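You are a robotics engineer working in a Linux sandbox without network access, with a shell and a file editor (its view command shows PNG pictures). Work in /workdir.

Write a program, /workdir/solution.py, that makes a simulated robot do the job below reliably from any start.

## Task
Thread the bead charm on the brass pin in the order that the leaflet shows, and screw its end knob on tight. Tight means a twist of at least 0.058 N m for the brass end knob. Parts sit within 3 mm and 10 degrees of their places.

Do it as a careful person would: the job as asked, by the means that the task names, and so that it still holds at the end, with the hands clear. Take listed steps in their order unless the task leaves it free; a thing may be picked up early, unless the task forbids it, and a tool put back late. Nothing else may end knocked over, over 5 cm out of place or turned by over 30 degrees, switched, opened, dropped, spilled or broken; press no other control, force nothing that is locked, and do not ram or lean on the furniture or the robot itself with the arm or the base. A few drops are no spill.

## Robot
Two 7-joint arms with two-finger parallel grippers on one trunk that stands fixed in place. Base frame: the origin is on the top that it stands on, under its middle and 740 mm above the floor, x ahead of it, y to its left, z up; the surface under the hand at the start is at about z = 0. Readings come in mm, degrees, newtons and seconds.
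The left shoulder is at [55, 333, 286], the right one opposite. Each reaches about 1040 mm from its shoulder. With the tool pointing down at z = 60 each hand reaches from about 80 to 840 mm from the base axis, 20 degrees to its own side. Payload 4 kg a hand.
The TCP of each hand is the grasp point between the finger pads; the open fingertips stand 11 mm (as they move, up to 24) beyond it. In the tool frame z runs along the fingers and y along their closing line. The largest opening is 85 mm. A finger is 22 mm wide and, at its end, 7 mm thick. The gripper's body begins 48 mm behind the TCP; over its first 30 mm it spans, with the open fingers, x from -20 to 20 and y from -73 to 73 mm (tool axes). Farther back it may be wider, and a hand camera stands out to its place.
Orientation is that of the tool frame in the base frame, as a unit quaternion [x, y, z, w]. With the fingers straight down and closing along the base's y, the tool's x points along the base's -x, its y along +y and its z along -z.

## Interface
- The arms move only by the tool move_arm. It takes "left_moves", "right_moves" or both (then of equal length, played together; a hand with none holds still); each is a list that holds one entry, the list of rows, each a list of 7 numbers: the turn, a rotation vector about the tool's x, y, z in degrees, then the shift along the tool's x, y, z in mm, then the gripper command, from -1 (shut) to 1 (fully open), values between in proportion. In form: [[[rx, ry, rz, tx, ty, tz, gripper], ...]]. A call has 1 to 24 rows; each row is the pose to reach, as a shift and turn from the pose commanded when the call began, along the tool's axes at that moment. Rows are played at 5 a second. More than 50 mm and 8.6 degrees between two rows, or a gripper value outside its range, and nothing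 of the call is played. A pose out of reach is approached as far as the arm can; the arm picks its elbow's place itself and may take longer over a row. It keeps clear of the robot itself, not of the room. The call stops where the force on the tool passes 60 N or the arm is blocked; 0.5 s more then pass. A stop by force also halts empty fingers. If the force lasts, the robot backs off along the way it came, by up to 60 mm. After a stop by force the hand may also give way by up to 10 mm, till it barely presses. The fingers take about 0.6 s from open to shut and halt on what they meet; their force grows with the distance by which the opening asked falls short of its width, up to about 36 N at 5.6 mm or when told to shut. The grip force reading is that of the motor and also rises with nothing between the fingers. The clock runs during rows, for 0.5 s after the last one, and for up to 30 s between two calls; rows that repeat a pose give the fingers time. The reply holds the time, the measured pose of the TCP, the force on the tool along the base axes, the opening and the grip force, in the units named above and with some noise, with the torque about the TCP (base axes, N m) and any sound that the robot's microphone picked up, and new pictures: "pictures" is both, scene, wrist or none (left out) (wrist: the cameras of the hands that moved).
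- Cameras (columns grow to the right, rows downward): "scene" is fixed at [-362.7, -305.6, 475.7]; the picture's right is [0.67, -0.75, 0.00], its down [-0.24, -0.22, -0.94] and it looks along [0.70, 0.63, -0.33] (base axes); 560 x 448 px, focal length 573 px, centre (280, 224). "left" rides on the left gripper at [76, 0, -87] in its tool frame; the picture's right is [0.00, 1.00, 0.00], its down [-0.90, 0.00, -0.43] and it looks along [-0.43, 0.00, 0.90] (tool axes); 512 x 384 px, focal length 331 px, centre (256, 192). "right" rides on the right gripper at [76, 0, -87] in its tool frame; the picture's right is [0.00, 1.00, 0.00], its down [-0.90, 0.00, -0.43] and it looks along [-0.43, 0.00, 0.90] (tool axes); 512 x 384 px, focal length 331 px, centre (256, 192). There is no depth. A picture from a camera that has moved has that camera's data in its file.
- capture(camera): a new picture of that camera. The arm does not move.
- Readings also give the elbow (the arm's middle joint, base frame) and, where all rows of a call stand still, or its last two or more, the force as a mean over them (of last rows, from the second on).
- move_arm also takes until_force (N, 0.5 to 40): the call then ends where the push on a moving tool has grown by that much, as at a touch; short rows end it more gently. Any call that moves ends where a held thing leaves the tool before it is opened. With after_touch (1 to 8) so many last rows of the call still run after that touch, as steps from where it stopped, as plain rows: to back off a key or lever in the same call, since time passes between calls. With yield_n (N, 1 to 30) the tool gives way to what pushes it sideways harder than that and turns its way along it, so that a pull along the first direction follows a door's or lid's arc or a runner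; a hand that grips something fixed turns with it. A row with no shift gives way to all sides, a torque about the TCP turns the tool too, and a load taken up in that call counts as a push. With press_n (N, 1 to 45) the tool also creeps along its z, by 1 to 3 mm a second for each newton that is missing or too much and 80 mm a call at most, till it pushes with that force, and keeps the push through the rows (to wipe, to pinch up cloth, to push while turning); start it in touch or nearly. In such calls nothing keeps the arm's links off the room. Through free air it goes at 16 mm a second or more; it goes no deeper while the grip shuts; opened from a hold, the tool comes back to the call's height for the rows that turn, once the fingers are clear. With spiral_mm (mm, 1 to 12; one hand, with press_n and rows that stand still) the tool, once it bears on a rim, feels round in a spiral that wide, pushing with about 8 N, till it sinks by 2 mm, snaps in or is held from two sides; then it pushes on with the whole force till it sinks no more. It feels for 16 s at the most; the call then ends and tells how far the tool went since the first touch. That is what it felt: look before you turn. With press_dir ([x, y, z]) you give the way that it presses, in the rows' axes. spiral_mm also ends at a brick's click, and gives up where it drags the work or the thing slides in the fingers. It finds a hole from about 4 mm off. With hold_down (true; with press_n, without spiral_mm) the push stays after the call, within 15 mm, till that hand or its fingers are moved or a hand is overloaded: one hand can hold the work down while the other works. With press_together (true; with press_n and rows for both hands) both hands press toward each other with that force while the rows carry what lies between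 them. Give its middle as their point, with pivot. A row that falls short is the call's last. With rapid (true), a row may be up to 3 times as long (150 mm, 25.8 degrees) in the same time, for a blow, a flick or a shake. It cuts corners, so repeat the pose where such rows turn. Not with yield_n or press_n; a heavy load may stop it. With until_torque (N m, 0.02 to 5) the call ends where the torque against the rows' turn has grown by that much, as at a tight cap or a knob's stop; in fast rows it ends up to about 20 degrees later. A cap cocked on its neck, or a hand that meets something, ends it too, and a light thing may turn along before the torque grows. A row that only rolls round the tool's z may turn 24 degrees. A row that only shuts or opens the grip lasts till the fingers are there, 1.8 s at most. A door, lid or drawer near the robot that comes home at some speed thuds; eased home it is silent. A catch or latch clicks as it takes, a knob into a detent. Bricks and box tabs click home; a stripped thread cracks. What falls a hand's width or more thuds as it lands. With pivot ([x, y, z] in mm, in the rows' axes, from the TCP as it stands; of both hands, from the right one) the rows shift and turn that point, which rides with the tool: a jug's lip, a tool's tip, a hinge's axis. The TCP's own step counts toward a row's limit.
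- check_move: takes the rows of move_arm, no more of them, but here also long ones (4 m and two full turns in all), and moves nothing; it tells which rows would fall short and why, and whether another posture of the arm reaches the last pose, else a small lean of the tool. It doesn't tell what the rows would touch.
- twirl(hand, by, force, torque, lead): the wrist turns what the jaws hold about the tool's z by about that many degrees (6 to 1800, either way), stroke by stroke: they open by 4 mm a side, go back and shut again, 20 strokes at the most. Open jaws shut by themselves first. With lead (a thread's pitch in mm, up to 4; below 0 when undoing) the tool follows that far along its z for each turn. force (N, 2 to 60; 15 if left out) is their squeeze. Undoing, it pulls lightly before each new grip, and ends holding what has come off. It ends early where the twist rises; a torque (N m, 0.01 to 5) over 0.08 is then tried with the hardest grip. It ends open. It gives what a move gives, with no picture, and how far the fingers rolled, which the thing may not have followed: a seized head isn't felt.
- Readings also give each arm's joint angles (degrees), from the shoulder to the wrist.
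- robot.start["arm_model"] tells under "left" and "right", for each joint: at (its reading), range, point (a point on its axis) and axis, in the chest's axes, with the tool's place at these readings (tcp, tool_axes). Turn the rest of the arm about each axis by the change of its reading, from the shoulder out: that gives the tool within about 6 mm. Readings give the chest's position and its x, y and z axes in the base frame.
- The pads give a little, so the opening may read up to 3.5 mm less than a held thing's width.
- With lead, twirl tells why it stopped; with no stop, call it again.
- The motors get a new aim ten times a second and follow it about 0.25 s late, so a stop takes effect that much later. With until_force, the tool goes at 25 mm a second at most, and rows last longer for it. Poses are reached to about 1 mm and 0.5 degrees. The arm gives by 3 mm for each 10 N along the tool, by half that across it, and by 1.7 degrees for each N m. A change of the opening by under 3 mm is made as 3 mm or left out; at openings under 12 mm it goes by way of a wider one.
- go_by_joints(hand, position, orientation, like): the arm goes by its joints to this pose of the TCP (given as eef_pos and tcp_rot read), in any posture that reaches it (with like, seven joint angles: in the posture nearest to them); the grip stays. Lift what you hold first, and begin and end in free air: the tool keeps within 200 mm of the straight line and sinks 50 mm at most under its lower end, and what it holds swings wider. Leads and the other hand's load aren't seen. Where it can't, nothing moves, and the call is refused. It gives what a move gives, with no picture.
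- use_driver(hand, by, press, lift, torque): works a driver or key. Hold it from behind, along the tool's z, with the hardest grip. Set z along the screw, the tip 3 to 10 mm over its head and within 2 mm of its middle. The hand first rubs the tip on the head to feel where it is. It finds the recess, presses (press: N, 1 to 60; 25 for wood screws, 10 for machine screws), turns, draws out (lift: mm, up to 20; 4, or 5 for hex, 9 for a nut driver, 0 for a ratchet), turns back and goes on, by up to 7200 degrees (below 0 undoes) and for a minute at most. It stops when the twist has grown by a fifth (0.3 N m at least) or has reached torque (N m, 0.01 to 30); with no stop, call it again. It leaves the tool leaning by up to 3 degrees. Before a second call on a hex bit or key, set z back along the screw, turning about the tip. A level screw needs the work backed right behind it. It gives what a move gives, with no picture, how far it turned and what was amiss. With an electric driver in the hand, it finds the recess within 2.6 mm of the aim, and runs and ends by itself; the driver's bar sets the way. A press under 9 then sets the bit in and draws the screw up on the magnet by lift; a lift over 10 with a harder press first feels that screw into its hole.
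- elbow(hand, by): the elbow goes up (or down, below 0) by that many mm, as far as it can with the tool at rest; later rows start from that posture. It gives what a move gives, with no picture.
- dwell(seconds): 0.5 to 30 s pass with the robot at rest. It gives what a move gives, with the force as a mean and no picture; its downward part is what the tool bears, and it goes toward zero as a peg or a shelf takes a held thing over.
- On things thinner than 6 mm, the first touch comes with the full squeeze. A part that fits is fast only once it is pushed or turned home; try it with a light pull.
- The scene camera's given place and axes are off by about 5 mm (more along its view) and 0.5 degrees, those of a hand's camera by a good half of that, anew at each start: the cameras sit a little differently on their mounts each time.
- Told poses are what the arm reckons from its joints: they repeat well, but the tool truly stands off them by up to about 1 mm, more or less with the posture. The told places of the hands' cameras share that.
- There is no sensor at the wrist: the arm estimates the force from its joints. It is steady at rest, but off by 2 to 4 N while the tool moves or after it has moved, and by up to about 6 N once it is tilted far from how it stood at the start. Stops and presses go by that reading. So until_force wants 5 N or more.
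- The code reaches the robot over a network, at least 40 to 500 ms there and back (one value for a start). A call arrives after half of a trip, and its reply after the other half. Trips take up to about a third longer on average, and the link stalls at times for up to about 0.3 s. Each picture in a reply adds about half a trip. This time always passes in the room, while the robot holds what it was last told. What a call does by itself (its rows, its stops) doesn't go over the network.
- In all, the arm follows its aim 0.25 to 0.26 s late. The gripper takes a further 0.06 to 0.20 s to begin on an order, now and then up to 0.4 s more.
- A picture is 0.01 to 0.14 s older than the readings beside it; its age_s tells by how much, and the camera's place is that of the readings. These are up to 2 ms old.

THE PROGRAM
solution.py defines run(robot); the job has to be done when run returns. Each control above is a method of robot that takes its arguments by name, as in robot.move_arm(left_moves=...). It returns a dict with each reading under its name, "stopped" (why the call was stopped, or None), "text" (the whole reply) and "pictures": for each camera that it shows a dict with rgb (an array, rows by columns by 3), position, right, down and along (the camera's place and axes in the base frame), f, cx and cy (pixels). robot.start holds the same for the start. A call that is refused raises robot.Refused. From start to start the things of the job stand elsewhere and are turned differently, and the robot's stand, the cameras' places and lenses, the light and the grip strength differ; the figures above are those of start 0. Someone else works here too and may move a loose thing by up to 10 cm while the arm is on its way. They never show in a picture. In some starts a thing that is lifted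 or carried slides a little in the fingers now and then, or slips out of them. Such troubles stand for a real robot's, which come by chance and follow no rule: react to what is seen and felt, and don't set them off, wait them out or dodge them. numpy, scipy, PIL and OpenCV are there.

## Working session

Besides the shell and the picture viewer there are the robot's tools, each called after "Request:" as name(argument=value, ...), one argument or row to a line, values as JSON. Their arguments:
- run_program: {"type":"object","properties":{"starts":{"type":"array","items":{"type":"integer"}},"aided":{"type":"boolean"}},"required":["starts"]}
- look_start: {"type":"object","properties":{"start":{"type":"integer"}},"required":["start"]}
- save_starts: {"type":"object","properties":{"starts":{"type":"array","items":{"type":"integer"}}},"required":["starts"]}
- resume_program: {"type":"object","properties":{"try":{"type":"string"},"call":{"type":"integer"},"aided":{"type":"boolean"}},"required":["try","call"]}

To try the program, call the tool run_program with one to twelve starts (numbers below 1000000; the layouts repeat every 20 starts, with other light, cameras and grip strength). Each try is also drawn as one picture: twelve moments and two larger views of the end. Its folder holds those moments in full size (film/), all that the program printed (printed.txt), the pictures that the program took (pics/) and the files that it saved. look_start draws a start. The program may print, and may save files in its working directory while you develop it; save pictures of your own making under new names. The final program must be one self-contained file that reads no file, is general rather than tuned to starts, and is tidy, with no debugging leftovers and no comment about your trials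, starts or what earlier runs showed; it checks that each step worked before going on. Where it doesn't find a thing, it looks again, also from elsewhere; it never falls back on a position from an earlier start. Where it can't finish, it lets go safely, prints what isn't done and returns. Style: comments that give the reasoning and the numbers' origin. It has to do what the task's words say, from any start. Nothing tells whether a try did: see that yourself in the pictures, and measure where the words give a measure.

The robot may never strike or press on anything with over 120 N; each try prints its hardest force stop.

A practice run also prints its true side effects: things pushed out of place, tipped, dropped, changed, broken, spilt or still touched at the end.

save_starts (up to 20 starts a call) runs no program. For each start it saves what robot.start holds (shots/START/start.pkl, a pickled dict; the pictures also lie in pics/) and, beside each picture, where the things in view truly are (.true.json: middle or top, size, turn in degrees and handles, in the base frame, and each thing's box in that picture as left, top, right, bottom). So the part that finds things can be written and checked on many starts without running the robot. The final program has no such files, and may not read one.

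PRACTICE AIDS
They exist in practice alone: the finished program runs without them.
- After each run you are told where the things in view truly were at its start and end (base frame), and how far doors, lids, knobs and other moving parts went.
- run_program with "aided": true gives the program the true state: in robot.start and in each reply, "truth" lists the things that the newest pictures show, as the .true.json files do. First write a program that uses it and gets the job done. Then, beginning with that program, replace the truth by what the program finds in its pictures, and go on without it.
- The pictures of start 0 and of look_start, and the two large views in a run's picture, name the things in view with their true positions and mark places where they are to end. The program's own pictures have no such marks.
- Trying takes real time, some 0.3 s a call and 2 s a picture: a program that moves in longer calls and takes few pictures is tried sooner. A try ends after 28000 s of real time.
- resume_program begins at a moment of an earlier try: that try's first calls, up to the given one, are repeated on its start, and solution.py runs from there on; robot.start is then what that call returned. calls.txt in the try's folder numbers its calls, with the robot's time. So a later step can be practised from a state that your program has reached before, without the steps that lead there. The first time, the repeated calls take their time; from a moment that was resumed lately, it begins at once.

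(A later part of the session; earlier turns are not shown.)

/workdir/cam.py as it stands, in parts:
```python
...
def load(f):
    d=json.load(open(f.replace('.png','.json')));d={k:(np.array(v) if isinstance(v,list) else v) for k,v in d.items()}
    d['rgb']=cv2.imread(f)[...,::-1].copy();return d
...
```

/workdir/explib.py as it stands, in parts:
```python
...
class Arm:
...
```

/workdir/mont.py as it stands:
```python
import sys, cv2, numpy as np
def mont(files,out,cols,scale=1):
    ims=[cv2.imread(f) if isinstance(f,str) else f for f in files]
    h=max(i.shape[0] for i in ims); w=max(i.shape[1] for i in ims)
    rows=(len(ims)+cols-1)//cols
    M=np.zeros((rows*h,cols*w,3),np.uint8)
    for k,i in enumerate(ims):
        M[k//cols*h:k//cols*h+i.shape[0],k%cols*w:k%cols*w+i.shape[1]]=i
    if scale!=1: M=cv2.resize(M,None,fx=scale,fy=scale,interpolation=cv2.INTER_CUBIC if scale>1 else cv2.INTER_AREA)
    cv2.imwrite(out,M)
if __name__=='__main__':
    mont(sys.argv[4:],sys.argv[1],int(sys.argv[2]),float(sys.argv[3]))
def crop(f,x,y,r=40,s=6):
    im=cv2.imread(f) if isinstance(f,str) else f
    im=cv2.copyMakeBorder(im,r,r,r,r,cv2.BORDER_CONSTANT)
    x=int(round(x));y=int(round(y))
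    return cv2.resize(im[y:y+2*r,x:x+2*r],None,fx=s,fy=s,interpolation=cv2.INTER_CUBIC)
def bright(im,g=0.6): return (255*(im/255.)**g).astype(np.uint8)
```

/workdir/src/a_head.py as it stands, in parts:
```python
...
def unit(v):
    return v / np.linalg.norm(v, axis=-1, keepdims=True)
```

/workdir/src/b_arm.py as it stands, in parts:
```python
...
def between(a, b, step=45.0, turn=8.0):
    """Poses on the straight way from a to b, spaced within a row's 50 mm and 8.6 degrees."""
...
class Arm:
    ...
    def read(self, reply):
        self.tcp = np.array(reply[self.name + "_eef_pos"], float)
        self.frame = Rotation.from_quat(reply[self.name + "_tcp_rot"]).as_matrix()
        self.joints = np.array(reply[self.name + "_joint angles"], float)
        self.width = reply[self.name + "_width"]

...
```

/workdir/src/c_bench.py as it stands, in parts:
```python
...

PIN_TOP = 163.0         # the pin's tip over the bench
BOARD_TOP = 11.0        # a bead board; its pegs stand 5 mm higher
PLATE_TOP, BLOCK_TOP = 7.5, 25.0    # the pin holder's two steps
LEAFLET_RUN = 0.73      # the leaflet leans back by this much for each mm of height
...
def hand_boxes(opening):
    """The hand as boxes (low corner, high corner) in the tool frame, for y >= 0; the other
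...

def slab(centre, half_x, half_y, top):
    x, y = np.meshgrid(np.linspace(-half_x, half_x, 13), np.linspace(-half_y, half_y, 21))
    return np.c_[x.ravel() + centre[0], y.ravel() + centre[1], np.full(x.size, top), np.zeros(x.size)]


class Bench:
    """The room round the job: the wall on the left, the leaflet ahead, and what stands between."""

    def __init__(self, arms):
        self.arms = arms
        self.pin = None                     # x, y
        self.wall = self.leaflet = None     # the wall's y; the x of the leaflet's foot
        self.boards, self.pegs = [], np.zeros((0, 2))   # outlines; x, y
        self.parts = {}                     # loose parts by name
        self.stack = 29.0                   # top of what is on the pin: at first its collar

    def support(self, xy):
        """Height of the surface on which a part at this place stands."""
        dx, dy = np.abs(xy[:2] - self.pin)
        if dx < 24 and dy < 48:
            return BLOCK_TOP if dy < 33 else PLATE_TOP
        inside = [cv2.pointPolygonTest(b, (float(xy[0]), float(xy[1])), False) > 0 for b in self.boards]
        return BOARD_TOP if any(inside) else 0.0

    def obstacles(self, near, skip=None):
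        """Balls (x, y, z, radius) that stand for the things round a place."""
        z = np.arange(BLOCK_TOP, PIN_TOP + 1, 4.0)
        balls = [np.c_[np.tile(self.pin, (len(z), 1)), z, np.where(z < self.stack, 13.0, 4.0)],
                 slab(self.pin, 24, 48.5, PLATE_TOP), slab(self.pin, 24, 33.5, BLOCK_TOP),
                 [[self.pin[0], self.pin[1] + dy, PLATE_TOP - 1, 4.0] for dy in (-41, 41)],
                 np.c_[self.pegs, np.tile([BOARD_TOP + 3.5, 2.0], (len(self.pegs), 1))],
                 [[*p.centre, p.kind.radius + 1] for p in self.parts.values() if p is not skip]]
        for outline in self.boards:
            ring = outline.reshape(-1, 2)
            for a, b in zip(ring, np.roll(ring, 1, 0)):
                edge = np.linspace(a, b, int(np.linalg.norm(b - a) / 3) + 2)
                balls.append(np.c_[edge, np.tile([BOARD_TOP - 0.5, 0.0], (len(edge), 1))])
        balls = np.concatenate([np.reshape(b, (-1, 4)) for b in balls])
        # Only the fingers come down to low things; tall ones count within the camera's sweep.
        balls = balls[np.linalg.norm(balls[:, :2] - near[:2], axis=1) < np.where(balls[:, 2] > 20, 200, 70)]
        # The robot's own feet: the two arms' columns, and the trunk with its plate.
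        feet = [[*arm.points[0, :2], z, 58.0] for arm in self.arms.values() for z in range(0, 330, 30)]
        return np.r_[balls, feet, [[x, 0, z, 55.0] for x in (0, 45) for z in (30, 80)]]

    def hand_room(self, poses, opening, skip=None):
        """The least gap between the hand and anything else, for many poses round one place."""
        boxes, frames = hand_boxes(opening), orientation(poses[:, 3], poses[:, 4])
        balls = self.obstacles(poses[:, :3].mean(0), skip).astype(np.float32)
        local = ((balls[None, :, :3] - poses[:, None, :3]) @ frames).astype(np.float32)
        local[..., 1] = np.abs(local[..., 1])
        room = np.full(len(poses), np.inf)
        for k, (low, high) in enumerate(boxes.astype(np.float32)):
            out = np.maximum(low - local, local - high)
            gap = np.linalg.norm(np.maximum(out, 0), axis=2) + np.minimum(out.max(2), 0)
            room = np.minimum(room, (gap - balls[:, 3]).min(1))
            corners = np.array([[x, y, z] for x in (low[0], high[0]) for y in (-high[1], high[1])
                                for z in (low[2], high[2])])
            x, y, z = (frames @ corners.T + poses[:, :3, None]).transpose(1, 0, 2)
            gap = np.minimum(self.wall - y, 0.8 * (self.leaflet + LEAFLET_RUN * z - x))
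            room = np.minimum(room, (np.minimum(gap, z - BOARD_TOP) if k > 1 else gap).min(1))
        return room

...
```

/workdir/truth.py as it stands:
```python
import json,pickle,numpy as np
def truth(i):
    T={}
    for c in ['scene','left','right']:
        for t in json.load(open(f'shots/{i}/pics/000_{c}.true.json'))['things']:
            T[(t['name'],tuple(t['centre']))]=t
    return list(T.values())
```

View /workdir/v/a.png

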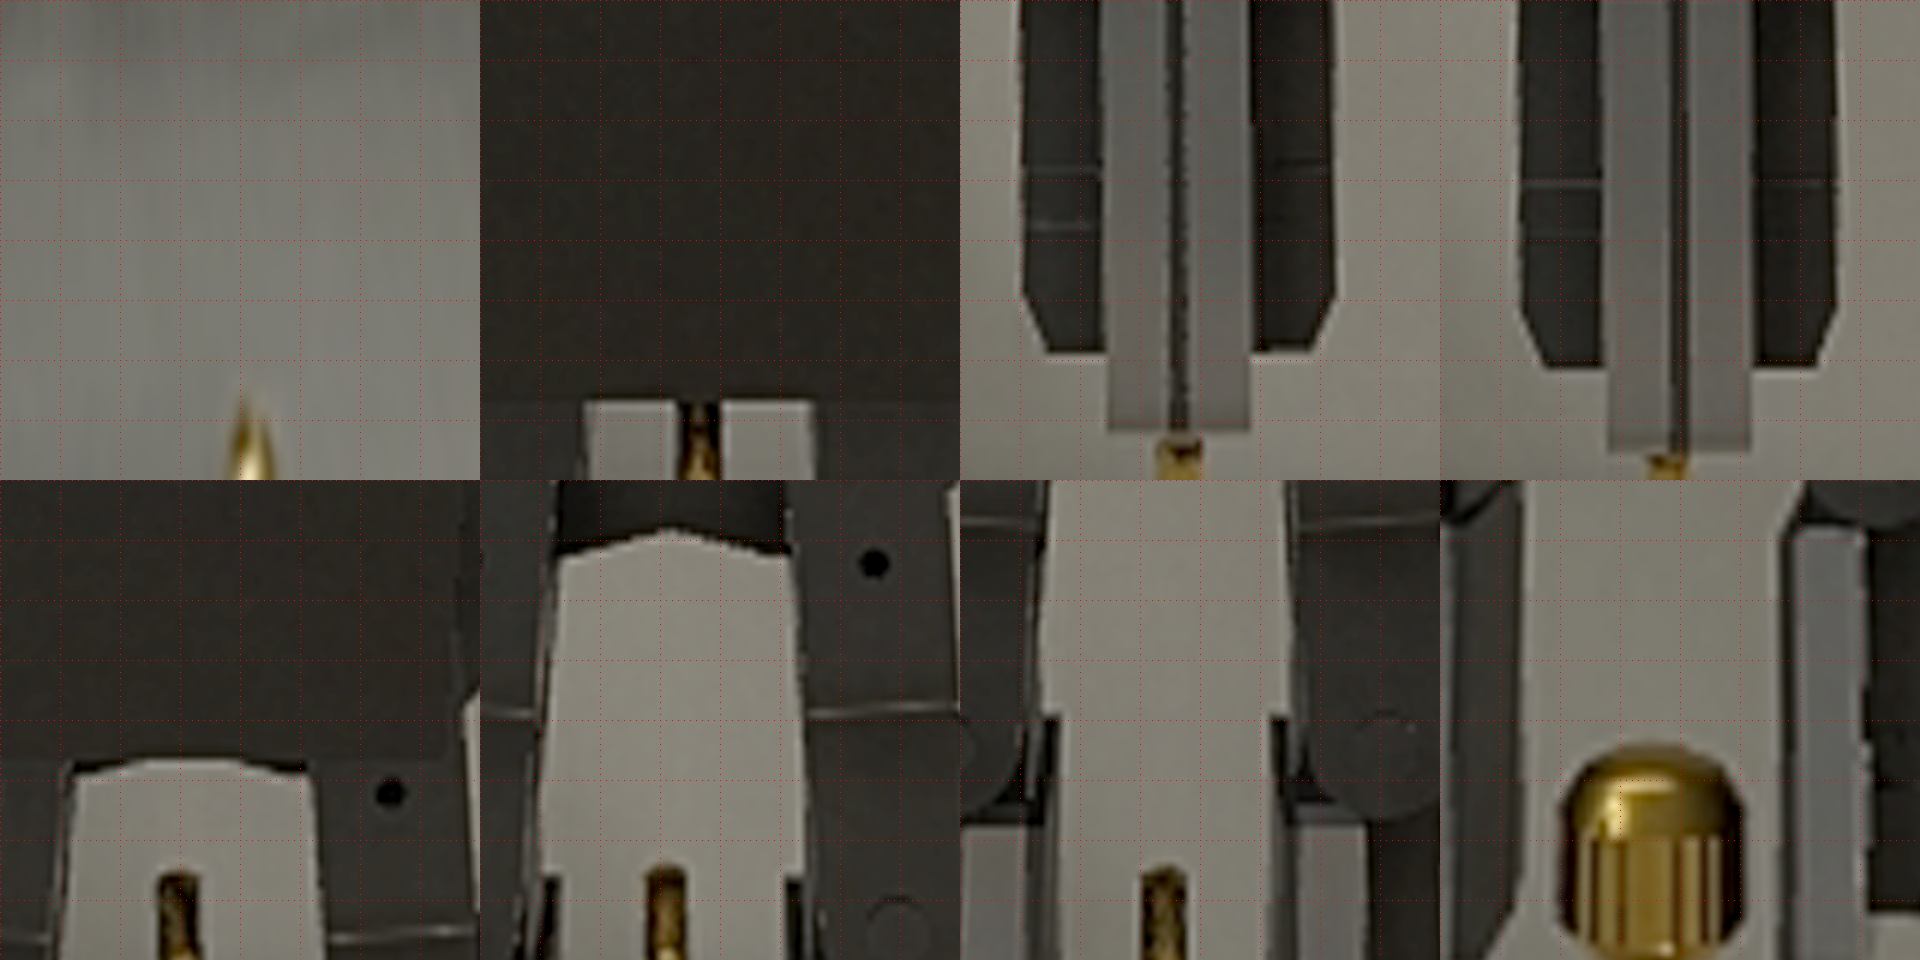

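```bash
cd /workdir && cat > src/d_sight.py <<'EOF'
# ----------------------------------------------------------------------------- the parts
# A colour is (log brightness, log red/green, log blue/green), each against the grey bench in
# the same picture, which takes out the camera's exposure and cast. Sizes and colours are
# those of the kit's parts as the hand cameras measure them.

Kind = namedtuple("Kind", "name radius height shape colour")
BEADS = [
    Kind("turquoise bead", 9.0, 16, "round", (-0.40, -0.88, 0.02)),
    Kind("china bead", 8.0, 20, "barrel", (0.15, 0.02, 0.0)),
    Kind("agate bead", 11.5, 21, "round", (-0.77, 1.10, -0.09)),
    Kind("walnut bead", 10.5, 18, "cut", (-0.78, 0.29, -0.22)),
    Kind("jade bead", 10.5, 19, "round", (-0.53, -0.57, -0.60)),
    Kind("amber bead", 10.0, 18, "cut", (-0.27, 0.25, -1.15)),
    Kind("obsidian bead", 8.5, 15, "round", (-1.29, 0.03, 0.02)),
    Kind("quartz bead", 8.0, 20, "barrel", (0.10, 0.38, 0.12)),
    Kind("glass bead", 10.5, 19, "round", (-0.54, -0.36, 0.78)),
    Kind("amethyst bead", 9.0, 16, "round", (-0.40, 0.43, 0.70)),
]
KNOB = Kind("end knob", 8.0, 17, "knob", (-0.57, 0.23, -0.83))
WOOD, HOLDER = (0.20, 0.12, -0.22), (-0.62, 0.26, -0.17)

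# A part as seen: axis is its bore (on the knob it points to the dome); score is 0 to 1.
Part = namedtuple("Part", "kind centre axis score")


def ring(n):
    a = np.linspace(0, 2 * np.pi, n, endpoint=False)
    return np.c_[np.cos(a), np.sin(a)]


def across(axes):
    """Two unit vectors at right angles to each axis and to each other."""
    first = unit(np.cross(axes, np.where(np.abs(axes[..., :1]) < 0.8, [1.0, 0, 0], [0, 1.0, 0])))
    return np.stack([first, np.cross(axes, first)], -2)


def surface(kind, axes):
    """Points on a part's surface, from its centre, for each of these axes."""
    h = np.array([-1, -0.85, -0.6, -0.28, 0, 0.28, 0.6, 0.85, 1])
    r = {"round": np.sqrt(1 - (h * kind.height / 2 / kind.radius) ** 2),
         "barrel": 1 - 0.33 * h ** 2,
         "cut": np.interp(np.abs(h), [0.28, 1], [0.98, 0.46]),
         "knob": np.sqrt(1 - np.clip((h - 0.35) / 0.66, 0, 1) ** 2)}[kind.shape]
    rings = (ring(20) @ across(axes))[:, None] * (kind.radius * r)[:, None, None]
    return (rings + axes[:, None, None] * (h * kind.height / 2)[:, None, None]).reshape(len(axes), -1, 3)


def rest_height(kind, axis):
    """How high a part's centre is over the surface that it lies on."""
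    return -surface(kind, axis[None])[0, :, 2].min()


def mismatch(colours, colour):
    """Distance from a known colour, in units of its spread: shade changes the brightness by
    about 0.3, and the tint by a fifth of itself."""
    spread = 0.06 + 0.22 * np.hypot(*colour[1:])
    return np.linalg.norm((colours - np.float32(colour)) / np.float32([0.3, spread, spread]), axis=-1)


def contrast(a, b):
    """Difference of two colours; tint counts for more than brightness, as shadows lack it."""
    return np.linalg.norm((a - b) * np.float32([1, 1.5, 1.5]), axis=-1)


# ----------------------------------------------------------------------------- pictures

def sample(image, pixels):
    """The image at these (column, row) places, interpolated; any shape of array."""
    flat = pixels.reshape(-1, 2).astype(np.float32)
    padded = np.pad(flat, ((0, -len(flat) % 1024), (0, 0))).reshape(-1, 1024, 2)
    values = cv2.remap(image, padded, None, cv2.INTER_LINEAR, borderMode=cv2.BORDER_REPLICATE)
    return values.reshape(-1, *image.shape[2:])[:len(flat)].reshape(*pixels.shape[:-1], *image.shape[2:])


def lattice(*ranges):
    return np.stack(np.meshgrid(*ranges, indexing="ij"), -1)


class View:
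    """A hand camera's picture with its geometry. offset corrects the camera's told place."""

    def __init__(self, picture, arm, offset=np.zeros(3)):
        self.eye = np.array(picture["position"], float) + arm.frame @ offset
        self.axes = np.array([picture["right"], picture["down"], picture["along"]], float).T
        self.f, self.middle = picture["f"], np.array([picture["cx"], picture["cy"]]) - 0.5
        rgb = np.log(cv2.GaussianBlur(picture["rgb"].astype(np.float32), (0, 0), 0.6) + 8)
        colours = np.stack([rgb.mean(2), rgb[..., 0] - rgb[..., 1], rgb[..., 2] - rgb[..., 1]], -1)
        self.clear = np.ones(rgb.shape[:2], np.float32)     # 0 where the own fingers are
        for low, high in hand_boxes(arm.width)[:4]:
            for side in (-1, 1):
                corners = lattice(*zip(low, high)).reshape(-1, 3) * [1, side, 1]
                hull = cv2.convexHull(np.int32(self.pixel(arm.tcp + corners @ arm.frame.T)))
                cv2.fillConvexPoly(self.clear, hull, 0.0)
        # Bench, wall and paper are all grey; wood differs by over 0.3 between red and blue.
        grey = (self.clear > 0) & (np.abs(colours[..., 1] - colours[..., 2] - 0.05) < 0.2)
        self.colours = colours - np.median(colours[grey] if grey.any() else colours[0], axis=0)

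    def pixel(self, points):
        local = (points - self.eye) @ self.axes
        return self.middle + self.f * local[..., :2] / np.maximum(local[..., 2:], 1.0)

    def ray(self, pixel):
        return unit(self.axes @ np.append((pixel - self.middle) / self.f, 1))

    def level(self, point, z):
        """Where the line of sight through a point is at height z."""
        return self.eye + (point - self.eye) * (z - self.eye[2]) / (point[2] - self.eye[2])

    def look(self, points):
        """The colours at these points, and whether each is in view."""
        pixels = self.pixel(points)
        inside = ((pixels > 1) & (pixels < 2 * self.middle - 1)).all(-1)
        return sample(self.colours, pixels), inside & (sample(self.clear, pixels) > 0.5)


def camera_offset(view, arm):
    """Where the camera truly sits, against its told place, in the tool frame. Its mount is off
    by some millimetres, but the open fingers are in each picture: shift the camera till their
    edges fall where the picture has them."""
    # Edges of one finger in the tool frame, y from the pad's face: from, to, the lighter side.
    edges = np.array([[(-10.8, 0, 5), (-10.8, 0, -18), (0, -1, 0)],
                      [(-5, 0, 10.85), (6, 0, 10.85), (0, -1, 0)],
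                      [(11, 1.45, 5), (11, 1.45, -23), (0, 1, 0)],
                      [(11, 2.5, -26.5), (11, 6.3, -26.5), (0, 0, 1)],
                      [(11, 6.65, 2), (11, 6.65, -23), (0, -1, 0)]])
    edges[:, :2, 1] += 42.6
    edges = np.r_[edges, edges * [1, -1, 1]] @ arm.frame.T
    points = arm.tcp + np.linspace(edges[:, 0], edges[:, 1], 10)
    pixels = view.pixel(points)
    normal = unit(pixels[-1] - pixels[0])[:, ::-1] * [1, -1]
    normal *= np.sign(((view.pixel(points[0] + edges[:, 2]) - pixels[0]) * normal).sum(1))[:, None]
    light, offset = np.ascontiguousarray(view.colours[..., 0]), np.zeros(3)
    for step, n, width in ((1, 9, 2), (0.4, 3, 1), (0.15, 3, 1), (0.05, 3, 1)):
        tries = offset + step * lattice(*[np.arange(-n, n + 1)] * 3).reshape(-1, 3)
        pixels = view.pixel(points - (tries @ arm.frame.T)[:, None, None])
        rise = sample(light, pixels + width * normal) - sample(light, pixels - width * normal)
        score = np.tanh(rise / 0.7).mean((1, 2))
        offset = tries[score.argmax()]
    return offset if score.max() > 0.35 else None


def meet(first, a, second, b):
    """The point that two views see in the directions of a and b."""
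    rays = unit(np.array([a - first.eye, b - second.eye]))
    reach = np.linalg.lstsq(np.c_[rays[0], -rays[1]], second.eye - first.eye, rcond=None)[0]
    return (first.eye + reach[0] * rays[0] + second.eye + reach[1] * rays[1]) / 2


def fit(view, kind, centre, axes, reach, bore=False):
    """Shift a part's outline across the line of sight, by up to reach mm, till it lies on the
    picture's edges; of several axes take the best. With bore, its dark hole counts too."""
    sight, distance = unit(centre - view.eye), np.linalg.norm(centre - view.eye)
    plane, per_pixel, ways = across(sight), distance / view.f, ring(40)
    # The outline of a convex body from its extent in each direction, in the plane through it.
    points = surface(kind, axes)
    extent = ((points @ plane.T * (distance / (distance + points @ sight))[..., None]) @ ways.T).max(1)
    radii = extent[:, None, :] / np.maximum(ways @ ways.T, 0.01)
    outline, normals = radii.min(2)[..., None] * ways @ plane, ways[radii.argmin(2)] @ plane
    middle = view.pixel(centre)
    inner, outer = (view.pixel(centre + outline + s * per_pixel * normals) - middle for s in (-1.2, 1.2))
    # The bore is 5 mm wide and begins 1 mm down its countersink; round it lies the flat end.
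    facing = axes @ sight
    ends = -np.sign(facing)[:, None, None] * axes[:, None]
    hole, rim = (view.pixel(centre + ends * (kind.height / 2 - depth) + r * ring(8) @ across(axes)) - middle
                 for depth, r in ((1, 1.4), (0, 4.2)))
    best = middle
    for step, n in ((1, int(reach / per_pixel) + 1), (0.25, 3)):
        tries = best + step * lattice(*[np.arange(-n, n + 1)] * 2).reshape(-1, 1, 1, 2)
        edge = contrast(sample(view.colours, tries + inner), sample(view.colours, tries + outer))
        score = (edge / (edge + 0.3)).mean(2)
        if bore and kind is not KNOB:
            dark = (sample(view.colours, tries + rim) - sample(view.colours, tries + hole))[..., 0].mean(2)
            score += 0.3 * np.tanh(dark / 0.7) * (np.abs(facing) > 0.35)
        k, a = np.unravel_index(score.argmax(), score.shape)
        best = tries[k, 0, 0]
    return Part(kind, view.eye + distance * view.ray(best), axes[a], float(score[k, a]))


def colour_of(view, part):
    """A part's colour, from a ring between its bore and its outline."""
    spots = np.concatenate([ring(12) * part.kind.radius * r for r in (0.5, 0.7)])
    return np.median(view.look(part.centre + spots @ across(unit(part.centre - view.eye)))[0], axis=0)


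def lie_of(view, part):
    """Fit a part's axis as well, in a close view."""
    standing = fit(view, part.kind, part.centre, UP[None], 2, bore=True)
    if part.kind is KNOB:       # it either stands on its flat end or lies on its side
        best = fit(view, KNOB, standing.centre, np.c_[ring(48), np.zeros(48)], 2)
    else:                       # a bead may rest at any angle: steps of 12 degrees, then of 3
        axes = np.concatenate([np.c_[ring(n) * np.sin(t), np.full(n, np.cos(t))] for t in
                               np.radians(np.linspace(12, 90, 7)) for n in [int(30 * np.sin(t))]])
        best = fit(view, part.kind, standing.centre, axes, 1.2, bore=True)
        nudges = 0.05 * lattice(range(-3, 4), range(-3, 4)).reshape(-1, 2) @ across(best.axis)
        best = fit(view, part.kind, best.centre, unit(best.axis + nudges), 0.3, bore=True)
        best = best._replace(axis=best.axis * (1 if best.axis[2] >= 0 else -1))
    # Less than 14 degrees of tilt is within the flat end, where it would settle upright.
    return standing if best.axis[2] > 0.97 or best.score < standing.score + 0.02 else best


# ----------------------------------------------------------------------------- the bench from above

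# The bench is mapped at 1 mm a cell, as far as the left arm reaches: x down the rows, y across.
MAP = lattice(np.arange(0.0, 720), np.arange(-280.0, 800))


def from_above(view, z):
    return view.look(np.dstack([MAP, np.full(MAP.shape[:2], float(z))]))


def share(views, z, colour):
    """For each cell of the map, the share of the views that see this colour there."""
    maps = [from_above(view, z) for view in views]
    votes = sum(seen * (mismatch(colours, colour) < 2.2) for colours, seen in maps)
    return np.float32(votes / np.maximum(sum(seen for _, seen in maps), 1))


def find_holder(views):
    """The middle of the pin's holder: a dark brown patch of 48 by 97 mm with none round it."""
    brown = share(views, 15, HOLDER)
    inner, outer = cv2.blur(brown, (93, 48)), cv2.blur(brown, (113, 68))
    score = 2 * inner - outer * (113 * 68) / (93 * 48)
    return MAP[np.unravel_index(score.argmax(), score.shape)] if score.max() > 0.55 else None


def find_boards(views):
    """The light wooden boards, as (middle, sides, turn) of their rectangles."""
    wood = np.uint8(share(views, BOARD_TOP, WOOD) >= 0.5)
    wood = cv2.morphologyEx(wood, cv2.MORPH_OPEN, np.ones((5, 5), np.uint8))
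    wood = cv2.morphologyEx(wood, cv2.MORPH_CLOSE, np.ones((9, 9), np.uint8))
    outlines = cv2.findContours(wood, cv2.RETR_EXTERNAL, cv2.CHAIN_APPROX_SIMPLE)[0]
    return [cv2.minAreaRect(np.float32(MAP[o[:, 0, 1], o[:, 0, 0]]))
            for o in outlines if cv2.contourArea(o) > 6000]


def find_wall(views, pin):
    """The y of the bench's left edge, which shows as a dark seam under the wall."""
    ys = pin[1] + np.arange(120.0, 420)
    points = lattice(pin[0] + np.arange(-140.0, 160, 4), ys, [0.0])[:, :, 0]
    seam, count = np.zeros(len(ys)), np.zeros(len(ys))
    for view in views:
        (left, a), (here, b), (right, c) = (view.look(points + [0, dy, 0]) for dy in (12, 0, -12))
        dip = np.clip(np.minimum(left, right)[..., 0] - here[..., 0], -0.15, 0.15)
        seam, count = seam + (dip * (a & b & c)).sum(0), count + (a & b & c).sum(0)
    seam /= np.maximum(count, 30)
    return ys[seam.argmax()] if seam.max() > 0.04 else None


def find_leaflet(views, pin):
    """The leaflet's foot, as its x abreast of the pin and its slant: the straight line ahead
    at which the bench gives way to lighter, untinted paper."""
    xs, slants, ys = pin[0] + np.arange(90.0, 320), np.arange(-0.15, 0.151, 0.01), np.arange(-150.0, 90, 5)
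    x, slant, y = np.moveaxis(lattice(xs, slants, ys), -1, 0)
    points = np.stack([x + slant * y, pin[1] + y, 0 * x], -1)
    rise, count = 0, 0
    for view in views:
        (bench, a), (paper, b) = view.look(points - [3, 0, 0]), view.look(points + [3, 0, 0])
        step = np.clip(paper[..., 0] - bench[..., 0], 0, 0.5) * (np.hypot(paper[..., 1], paper[..., 2]) < 0.12)
        rise, count = rise + (step * (a & b)).sum(2), count + (a & b).sum(2)
    rise = rise / np.maximum(count, 20)
    # The lines printed on the leaflet make such steps too, so take the first strong one.
    first = np.argmax(rise.max(1) > 0.7 * rise.max())
    k, s = np.unravel_index(rise[first:first + 5].argmax(), (5, len(slants)))
    return (xs[first + k], slants[s]) if rise.max() > 0.15 else None


def read_leaflet(view, bench):
    """The beads from the eye upward, as the leaflet's bottom panel draws the finished charm."""
    # The page up to 110 mm from its foot, at 2 cells to the mm.
    up, y = np.moveaxis(lattice(np.arange(-10, 110, 0.5), bench.pin[1] + np.arange(-250, 260, 0.5)), -1, 0)
    z = up / np.hypot(1, LEAFLET_RUN)
    page, seen = view.look(np.stack([bench.leaflet_x(y, z), y, z], -1))
    paper = cv2.GaussianBlur(cv2.dilate(cv2.blur(page[..., 0], (5, 5)), np.ones((1, 41), np.uint8)), (0, 0), 3)
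    ink = np.uint8(seen & (paper - page[..., 0] > 0.55))
    # The charm is a bar of about 9 by 73 mm. Drop the panels' thin lines, bridge a white bead.
    ink = cv2.morphologyEx(ink, cv2.MORPH_OPEN, np.ones((4, 4), np.uint8))
    gaps = cv2.morphologyEx(ink, cv2.MORPH_OPEN, np.ones((1, 36), np.uint8))
    ink = cv2.morphologyEx(ink - gaps, cv2.MORPH_CLOSE, np.ones((7, 3), np.uint8))
    bars = cv2.morphologyEx(ink, cv2.MORPH_CLOSE, np.ones((23, 5), np.uint8))
    for bar in cv2.findContours(bars, cv2.RETR_EXTERNAL, cv2.CHAIN_APPROX_NONE)[0]:
        left, foot, width, height = cv2.boundingRect(bar)
        if not (125 < height < 165 and 12 < width < 36):
            continue
        rows, columns = np.nonzero(bars[foot:foot + height, left:left + width])
        # The charm runs from its eye, at z = 8, to the knob's top; beads begin at the collar.
        zs = np.arange(COLLAR_TOP, CHARM_TOP)
        along = (zs + 0.5 - 8) / (CHARM_TOP - 8) * height - 0.5
        line = np.c_[left + np.polyval(np.polyfit(rows, columns, 1), along), foot + along]
        beside = np.median(np.r_[sample(page, line + [24, 0]), sample(page, line - [24, 0])], axis=0)
        # Paper is 0.3 lighter than the bench, and print a little darker than the real thing.
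        colours = np.mean([sample(page, line + [d, 0]) for d in (-2, 0, 2)], axis=0) - beside + [0.4, 0, 0]
        costs = [np.minimum(mismatch(colours, kind.colour), 4) for kind in BEADS]
        # The cheapest order for each set of beads, built up a bead at a time.
        strings, whole = {frozenset(): (0.0, 0, [])}, []
        while strings:
            longer = {}
            for used, (cost, top, order) in strings.items():
                if abs(COLLAR_TOP + top + KNOB.height - CHARM_TOP) <= 3:
                    whole.append((cost / top, order))
                for kind, own in zip(BEADS, costs):
                    if kind not in used and top + kind.height <= len(zs):
                        new = (cost + own[top:top + kind.height].sum(), top + kind.height, order + [kind])
                        longer[used | {kind}] = min(new, longer.get(used | {kind}, new))
            strings = longer
        cost, order = min(whole)
        if cost < 2.0:
            return tuple(order)
    return None


def find_parts(view, bench, kinds):
    """The loose parts of these kinds in a view, by name."""
    colours, seen = from_above(view, 10)
    # A part differs from its surroundings on all sides (but two: it may touch its like).
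    disc = cv2.getStructuringElement(cv2.MORPH_ELLIPSE, (13, 13)).astype(np.float32)
    inside, around = cv2.filter2D(colours, -1, disc / disc.sum()), cv2.blur(colours, (4, 4))
    blob = np.sort([contrast(inside, np.roll(around, shift, (0, 1)))
                    for shift in np.int32(np.round(15 * ring(12)))], axis=0)[2]
    blob *= cv2.erode(np.uint8(seen), np.ones((11, 11), np.uint8))
    blob *= (MAP[..., 1] < bench.wall) & (MAP[..., 0] < bench.leaflet_x(MAP[..., 1], 0) - 2)
    peaks = (blob > 0.1) & (blob == cv2.dilate(blob, np.ones((9, 9), np.uint8)))
    found = {}
    for xy, colour in zip(MAP[peaks], inside[peaks]):
        spot = np.append(xy, 10.0)
        if bench.hides(view, spot):
            continue
        guesses = []
        for kind in BEADS + [KNOB]:
            if mismatch(colour, kind.colour) < 3.5:
                part = fit(view, kind, bench.settle(view, Part(kind, spot, UP, 0)).centre, UP[None], 4)
                unlike = mismatch(colour_of(view, part), kind.colour)
                guesses.append(part._replace(score=part.score - 0.04 * unlike ** 2))
        best = max(guesses, key=lambda p: p.score, default=None)
        if best and best.kind in kinds and best.score > found.get(best.kind.name, Part(0, 0, 0, 0.33)).score:
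            found[best.kind.name] = bench.settle(view, best)
    return found


def find_tip(view, guess):
    """The pin's tip, within 8 mm of the guess: where a thin upright stripe ends."""
    sight = unit(guess - view.eye)
    side = unit(np.cross(UP, sight))
    up = np.cross(sight, side)
    offsets = lattice(np.arange(-18, 10, 0.25), np.arange(-8, 8.1, 0.25))
    points = guess + offsets @ np.array([up, side])
    here, left, right = (view.look(points + d * side)[0] for d in (0, -3.8, 3.8))
    stripe = np.minimum(np.minimum(contrast(here, left), contrast(here, right)), 0.9)
    # The pin is 3.8 mm wide: average over 3 mm across, and over 8 mm below and 2 mm above.
    stripe = cv2.blur(stripe, (13, 1))
    sums = np.cumsum(stripe, axis=0)
    score = (sums[32:-8] - sums[:-40]) / 32 - (sums[40:] - sums[32:-8]) / 8
    row, column = np.unravel_index(score.argmax(), score.shape)
    if score[row, column] < 0.25:
        return None
    # The stripe ends at the far rim of the tip's flat, which is 1.3 mm from its middle.
    return points[row + 32, column] - up * 1.3 * abs(sight[2])


EOF
python3 - <<'EOF'
import re
s=open('/workdir/src/c_bench.py').read()
s=s.replace('''PIN_TOP = 163.0         # the pin's tip over the bench
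''','''# Heights over the bench, as measured from pictures of the kit.
PIN_TOP, COLLAR_TOP = 163.0, 29.0   # the pin's tip; the collar on which the beads stand
CHARM_TOP = 173.0       # the top of the knob when it is screwed home
''')
old=s[s.index('class Bench:'):s.index('    def obstacles')]
new='''class Bench:
    """The room round the job: the wall on the left, the leaflet ahead, and what stands between."""

    def __init__(self, arms):
        self.arms = arms
        self.pin = None                     # x, y
        self.wall = self.leaflet = None     # the wall's y; x and slant of the leaflet's foot
        self.boards, self.pegs = [], np.zeros((0, 2))   # outlines; x, y
        self.foreign = []                   # outlines of boards that carry another kit
        self.parts = {}                     # loose parts by name
        self.stack = COLLAR_TOP             # top of what is on the pin

    def add_board(self, middle, sides, turn):
        """A bead board is 104 by 160 mm, with six pegs at 52 mm from each other."""
        if sides[0] > sides[1]:
            sides, turn = sides[::-1], turn + 90
        if np.abs(np.subtract(sides, (104, 160))).max() < 14:
            self.boards.append(cv2.boxPoints((middle, (104, 160), turn)))
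            for size in ((52, 104), (52, 0)):
                self.pegs = np.r_[self.pegs, cv2.boxPoints((middle, size, turn))]
        else:
            self.boards.append(cv2.boxPoints((middle, sides, turn)))
            if abs(middle[1] - self.pin[1]) > 250:
                self.foreign.append(self.boards[-1])

    def leaflet_x(self, y, z):
        return self.leaflet[0] + self.leaflet[1] * (y - self.pin[1]) + LEAFLET_RUN * z

    def support(self, xy):
        """Height of the surface on which a part with its centre at this place stands."""
        dx, dy = np.abs(xy[:2] - self.pin)
        if dx < 26 and dy < 50:
            return BLOCK_TOP if dy < 34 else PLATE_TOP
        return BOARD_TOP if any(depth_in(board, xy) > -2 for board in self.boards) else 0.0

    def settle(self, view, part):
        """Move a part along the line of sight, down to the first surface that would carry it."""
        for z in (BLOCK_TOP, BOARD_TOP, PLATE_TOP, 0.0):
            centre = view.level(part.centre, z + rest_height(part.kind, part.axis))
            if self.support(centre) >= z:
                return part._replace(centre=centre)

    def hides(self, view, spot):
        """Whether what shows at this spot is the pin with its beads, or part of another kit."""
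        heights = np.arange(BLOCK_TOP, self.stack + 1, 2.0)
        return (any(np.linalg.norm(view.level(spot, z)[:2] - self.pin) < 13 for z in heights)
                or any(depth_in(board, view.level(spot, z)) > 0 for board in self.foreign for z in (10, 70)))

'''
s=s.replace(old,new)
s=s.replace('''def slab(''','''def depth_in(outline, xy):
    """How far a place lies inside an outline; negative outside."""
    return cv2.pointPolygonTest(outline, (float(xy[0]), float(xy[1])), True)


def slab(''')
s=s.replace("0.8 * (self.leaflet + LEAFLET_RUN * z - x)","0.8 * (self.leaflet_x(y, z) - x)")
s=s.replace('''        balls = np.concatenate([np.reshape(b, (-1, 4)) for b in balls])
''','''        for outline in self.foreign:        # whatever stands there is taken as 90 mm high
            spots = lattice(*[np.arange(a, b, 15) for a, b in zip(outline.min(0), outline.max(0))])
            balls.append([[*xy, 70.0, 20.0] for xy in spots.reshape(-1, 2) if depth_in(outline, xy) > 30])
        balls = np.concatenate([np.reshape(b, (-1, 4)) for b in balls])
''')
open('/workdir/src/c_bench.py','w').write(s)
EOF
cat > lib.py <<'EOF'
import pickle,sys,time,glob,json,os
exec(''.join(open(f).read() for f in sorted(glob.glob('/workdir/src/[a-z]_*.py'))))
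from truth import truth
np.set_printoptions(precision=1,suppress=True,linewidth=200)
class O:pass
def kind_of(n):
    if n.startswith('large') or n=='brass end knob': return [k for k in BEADS+[KNOB] if k.name==n.split(' ',1)[1]][0]
def start(i):
    job=O();job.robot=O();st=job.robot.start=pickle.load(open(f'shots/{i}/start.pkl','rb'))
    arms={n:Arm(job,n) for n in('left','right')};job.bench=Bench(arms);return job,st,arms
EOF
cat > vtest.py <<'EOF'
from lib import *
E=[]
for i in range(20):
    t0=time.time();job,st,arms=start(i);b=job.bench;T=truth(i)
    offs={n:camera_offset(View(st['pictures'][n],a),a) for n,a in arms.items()}
    V=[View(st['pictures'][n],a,offs[n]) for n,a in arms.items()]
    pin=np.array([t for t in T if t['name']=='brass bead pin'][0]['centre'][:2])
    h=find_holder(V);b.pin=pin
    w=find_wall(V,pin);lf=find_leaflet(V,pin);b.wall=w or pin[1]+257;b.leaflet=lf
    for r in find_boards(V):b.add_board(*r)
    tl=[t['centre'][0]-96 for t in T if t['name']=='leaflet']
    rd=[read_leaflet(v,b) for v in V] if lf else []
    print(i,'holder',None if h is None else h-pin,'wall',w and w-pin[1],'leaf',lf and np.round(lf,2).tolist(),tl,'boards',len(b.boards),len(b.pegs)//8,len(b.foreign),[r and ''.join(k.name[:2] for k in r) for r in rd])
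    if not lf:continue
    P={kind_of(t['name']).name:np.array(t['centre']) for t in T if kind_of(t['name'])}
    for v,n in zip(V,arms):
        F=find_parts(v,b,BEADS+[KNOB]);s=''
        for k,p in P.items():
            vis=v.look(p+np.c_[ring(8)*10,np.zeros(8)])[1].all()
            if k in F:
                e=F[k].centre-p
                if np.linalg.norm(e)>4:s+=f' BAD {k} {e} {F[k].score:.2f} vis={vis}'
                else:E.append([*e,F[k].score,k=='china bead'])
            elif vis:s+=f' MISS {k}'
        s+=''.join(f' EXTRA {k} {F[k].centre} {F[k].score:.2f}' for k in F if k not in P)
        if s:print('    ',n,s)
E=np.array(E);np.set_printoptions(precision=2);print(len(E),E.mean(0),E.std(0),np.sort(E[E[:,4]==0,3])[:10],np.sort(E[E[:,4]==1,3])[:10],time.time()-t0)
EOF
python3 vtest.py
```

```text
0 holder [ 1. -1.] wall 264.0 leaf [522.0, 0.05] [517.0] boards 6 2 2 [None, None]
     left  EXTRA amethyst bead [382.1 343.7  19. ] 0.76
     right  BAD china bead [ 189.5 -341.7   11. ] 0.35 vis=False BAD walnut bead [70.7 -9.  25. ] 0.42 vis=False
1 holder [-2. -1.] wall 260.0 leaf [532.0, 0.0] [] boards 6 1 2 [None, None]
     left  BAD jade bead [-5.4  3.  10.5] 0.74 vis=True BAD end knob [-11.7  78.4  11.5] 0.42 vis=False
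     right  BAD china bead [   0.7 -157.8    0. ] 0.41 vis=False BAD walnut bead [  -0.8 -217.7   -4.5] 0.52 vis=False BAD jade bead [-4.  -2.3 10.5] 0.76 vis=True
2 holder [-1. -2.] wall 260.0 leaf [510.0, 0.09] [] boards 5 1 2 [None, 'tuchagwajaamob']
     left  EXTRA amethyst bead [319.5 409.3  19. ] 0.80
3 holder [1. 7.] wall 259.0 leaf [522.0, -0.02] [521.0] boards 4 1 1 ['tuchagwajaamob', None]
     left  BAD walnut bead [  49.  -159.     7.5] 0.50 vis=False EXTRA amethyst bead [360.5 391.1  19. ] 0.79
     right  BAD walnut bead [  75.6 -184.5   25. ] 0.49 vis=False
4 holder [0. 0.] wall 259.0 leaf [443.0, 0.0] [439.0] boards 5 0 2 ['tuchagwajaamob', 'tuchagwajaamob']
     left  BAD end knob [ 60.  188.3   0.5] 0.67 vis=False
5 holder None wall 259.0 leaf [495.0, 0.01] [494.0] boards 5 1 2 ['tuchagwajaamob', None]
     left  EXTRA amethyst bead [382.3 542.5  19. ] 0.79
     right  BAD china bead [  93.7 -310.1   11. ] 0.40 vis=False EXTRA quartz bead [302.2 243.   21. ] 0.59
6 holder [2. 5.] wall 259.0 leaf [473.0, 0.05] [469.0] boards 5 0 2 ['tuchagwajaamob', None]
     left  EXTRA glass bead [228.7 390.3  20.5] 0.68
     right  BAD china bead [ 223.9 -164.    11. ] 0.41 vis=False BAD walnut bead [ -39.4 -261.7    7.5] 0.55 vis=False
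7 holder [0. 1.] wall 261.0 leaf [531.0, 0.03] [527.0] boards 5 2 2 [None, None]
     left  EXTRA amethyst bead [382.7 344.9  19. ] 0.77
     right  BAD walnut bead [ 107.  -178.2    7.5] 0.42 vis=False EXTRA amethyst bead [382.1 346.2  19. ] 0.71
8 holder [ 0. -1.] wall 260.0 leaf [534.0, -0.01] [] boards 6 1 3 ['tuchagwajaamob', None]
     left  BAD china bead [ 265.6 -342.8    0. ] 0.44 vis=False
     right  BAD china bead [ 262.5 -323.5    0. ] 0.41 vis=False EXTRA quartz bead [277.7 174.9  21. ] 0.61
9 holder [ 0. -2.] wall 263.0 leaf [497.0, 0.0] [495.0] boards 4 1 1 [None, 'tuchagwajaamob']
     left  BAD walnut bead [-157.5  174.4    7.5] 0.52 vis=False
10 holder [ 0. -1.] wall 258.0 leaf [505.0, -0.02] [504.0] boards 4 0 1 ['tuchamagwajaam', None]
     left  BAD china bead [-3.3 -0.4 11. ] 0.54 vis=True BAD agate bead [-7.1  5.2 10.5] 0.77 vis=True BAD walnut bead [-7.2  2.4 11. ] 0.68 vis=True BAD obsidian bead [-8.5  5.7 11.5] 0.71 vis=False BAD end knob [-4.4  3.3 11.5] 0.60 vis=True
     right  BAD china bead [-0.7  0.3 11. ] 0.57 vis=True BAD walnut bead [-2.8 -3.  11. ] 0.64 vis=True BAD obsidian bead [-5.3 -0.5 11.5] 0.58 vis=True BAD end knob [-1.6 -0.4 11.5] 0.68 vis=True
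11 holder [ 1. -1.] wall 258.0 leaf [517.0, -0.01] [516.0] boards 5 2 2 [None, None]
     left  BAD china bead [ -13.  -279.7    0. ] 0.37 vis=True EXTRA glass bead [349.1 321.5  20.5] 0.75 EXTRA amethyst bead [461.1 351.7  19. ] 0.74
     right  BAD china bead [ 145.2 -392.8   11. ] 0.33 vis=False
12 holder [3. 0.] wall 260.0 leaf [524.0, -0.06] [518.0] boards 5 2 2 ['tuchagwajaamob', None]
     left  BAD china bead [-95.1  47.6   0. ] 0.43 vis=True BAD walnut bead [-65.1 257.3   7.5] 0.51 vis=False
13 holder [-2.  0.] wall 259.0 leaf [521.0, 0.0] [] boards 5 2 2 [None, 'tuchagwajaamob']
     left  BAD china bead [ 2.4 -3.6 -0. ] 0.43 vis=True
     right  BAD agate bead [-0.7  4.7 -0.5] 0.79 vis=True BAD walnut bead [ 88.9 -68.    7.5] 0.51 vis=False BAD end knob [-0.8  4.1  0.5] 0.64 vis=True BAD quartz bead [-1.7  3.9  0. ] 0.59 vis=True
14 holder [2. 0.] wall 259.0 leaf [499.0, 0.0] [496.0] boards 5 2 2 ['tuchagwajaamob', 'tuchagwajaamob']
     left  BAD china bead [  85.3 -321.    -0. ] 0.41 vis=True BAD end knob [ 93.4  75.3 -10.5] 0.34 vis=False
     right  BAD china bead [  50.3 -180.2    0. ] 0.39 vis=False
15 holder [0. 1.] wall 260.0 leaf [512.0, 0.01] [509.0] boards 5 2 2 [None, None]
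     left  BAD walnut bead [ 94.6 203.5   7.5] 0.57 vis=False EXTRA amethyst bead [380.3 344.1  19. ] 0.78
     right  BAD walnut bead [127.6 183.6  25. ] 0.45 vis=False
16 holder [5. 1.] wall 260.0 leaf [478.0, 0.03] [475.0] boards 4 1 1 ['tuchagwajaamob', 'tuchagwajaamob']
     left  BAD walnut bead [  86.6 -119.7   -3.5] 0.44 vis=False BAD amethyst bead [  1.2  -0.  -11. ] 0.64 vis=False
     right  BAD walnut bead [  88.5 -210.5   -3.5] 0.43 vis=False BAD obsidian bead [-121.2 -538.1   11.5] 0.50 vis=False
17 holder None wall 267.0 leaf [512.0, 0.03] [510.0] boards 6 0 3 ['tuchagwajaamob', None]
     left  BAD walnut bead [ 113.  -121.6    7.5] 0.35 vis=False
     right  BAD china bead [  44.3 -132.6   11. ] 0.40 vis=False BAD amber bead [-103.6 -628.9    0. ] 0.44 vis=False BAD end knob [  50.8 -652.3    0.5] 0.60 vis=False
18 holder [0. 0.] wall 259.0 leaf [517.0, -0.05] [514.0] boards 5 1 2 ['tuchagwajaamob', None]
     left  BAD china bead [ 134.8 -268.1    0. ] 0.42 vis=True MISS obsidian bead EXTRA glass bead [249.6 272.1  20.5] 0.79
     right  BAD china bead [  94.  -133.5    0. ] 0.43 vis=False
19 holder [-1.  2.] wall 261.0 leaf [511.0, -0.05] [514.0] boards 5 1 2 ['tuchagwajaamob', 'tuchagwajaamob']
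     right  BAD walnut bead [ 110.3 -142.5    7.5] 0.47 vis=False BAD end knob [-3.4  2.1  0.5] 0.72 vis=True BAD glass bead [-4.3  2.2 -0.5] 0.63 vis=True
231 [ 0.38 -0.24 -0.03  0.71  0.09] [1.42 1.36 0.34 0.09 0.29] [0.43 0.46 0.46 0.5  0.51 0.53 0.54 0.54 0.56 0.56] [0.44 0.45 0.46 0.46 0.47 0.48 0.49 0.49 0.49 0.5 ] 7.648136615753174<string>:337: RuntimeWarning: invalid value encountered in sqrt
```

```bash
cd /workdir && cat > t1.py <<'EOF'
from lib import *
from mont import *
out=[]
for i in (0,7,10,11,13,15):
    job,st,arms=start(i);b=job.bench;T=truth(i)
    offs={n:camera_offset(View(st['pictures'][n],a),a) for n,a in arms.items()};print(offs)
    V=[View(st['pictures'][n],a,offs[n]) for n,a in arms.items()]
    for v in V:
        c,s=from_above(v,11);m=mismatch(c,WOOD)
        im=np.dstack([np.clip(128+c[...,0]*100,0,255)]*3);im[m<2.2]*=[1,1,.5];im[m<1.5]*=[.4,1,2];im[~s]*=.3
        out.append(np.uint8(np.clip(im,0,255))[::2,::2][::-1,::-1].copy())
mont(out,'v/a.png',4,.85)
EOF
python3 t1.py
```

```text
{'left': array([ 2.6, -0.1, -5.6]), 'right': array([-1.1, -1.2,  2.8])}
{'left': array([ 4.2, -3.2, -3.8]), 'right': array([ 3.5, -0.5, -3.4])}
{'left': array([0.8, 3.6, 0.6]), 'right': array([-0.8,  0.5,  1.9])}
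{'left': array([1.3, 0.5, 1.8]), 'right': array([-4. , -1.6,  4.2])}
{'left': array([1.1, 0.8, 2. ]), 'right': array([ 3.3, -0.6, -2.7])}
{'left': array([-3.2,  0.1, -0.4]), 'right': array([-0.8,  2. , -3.2])}
```

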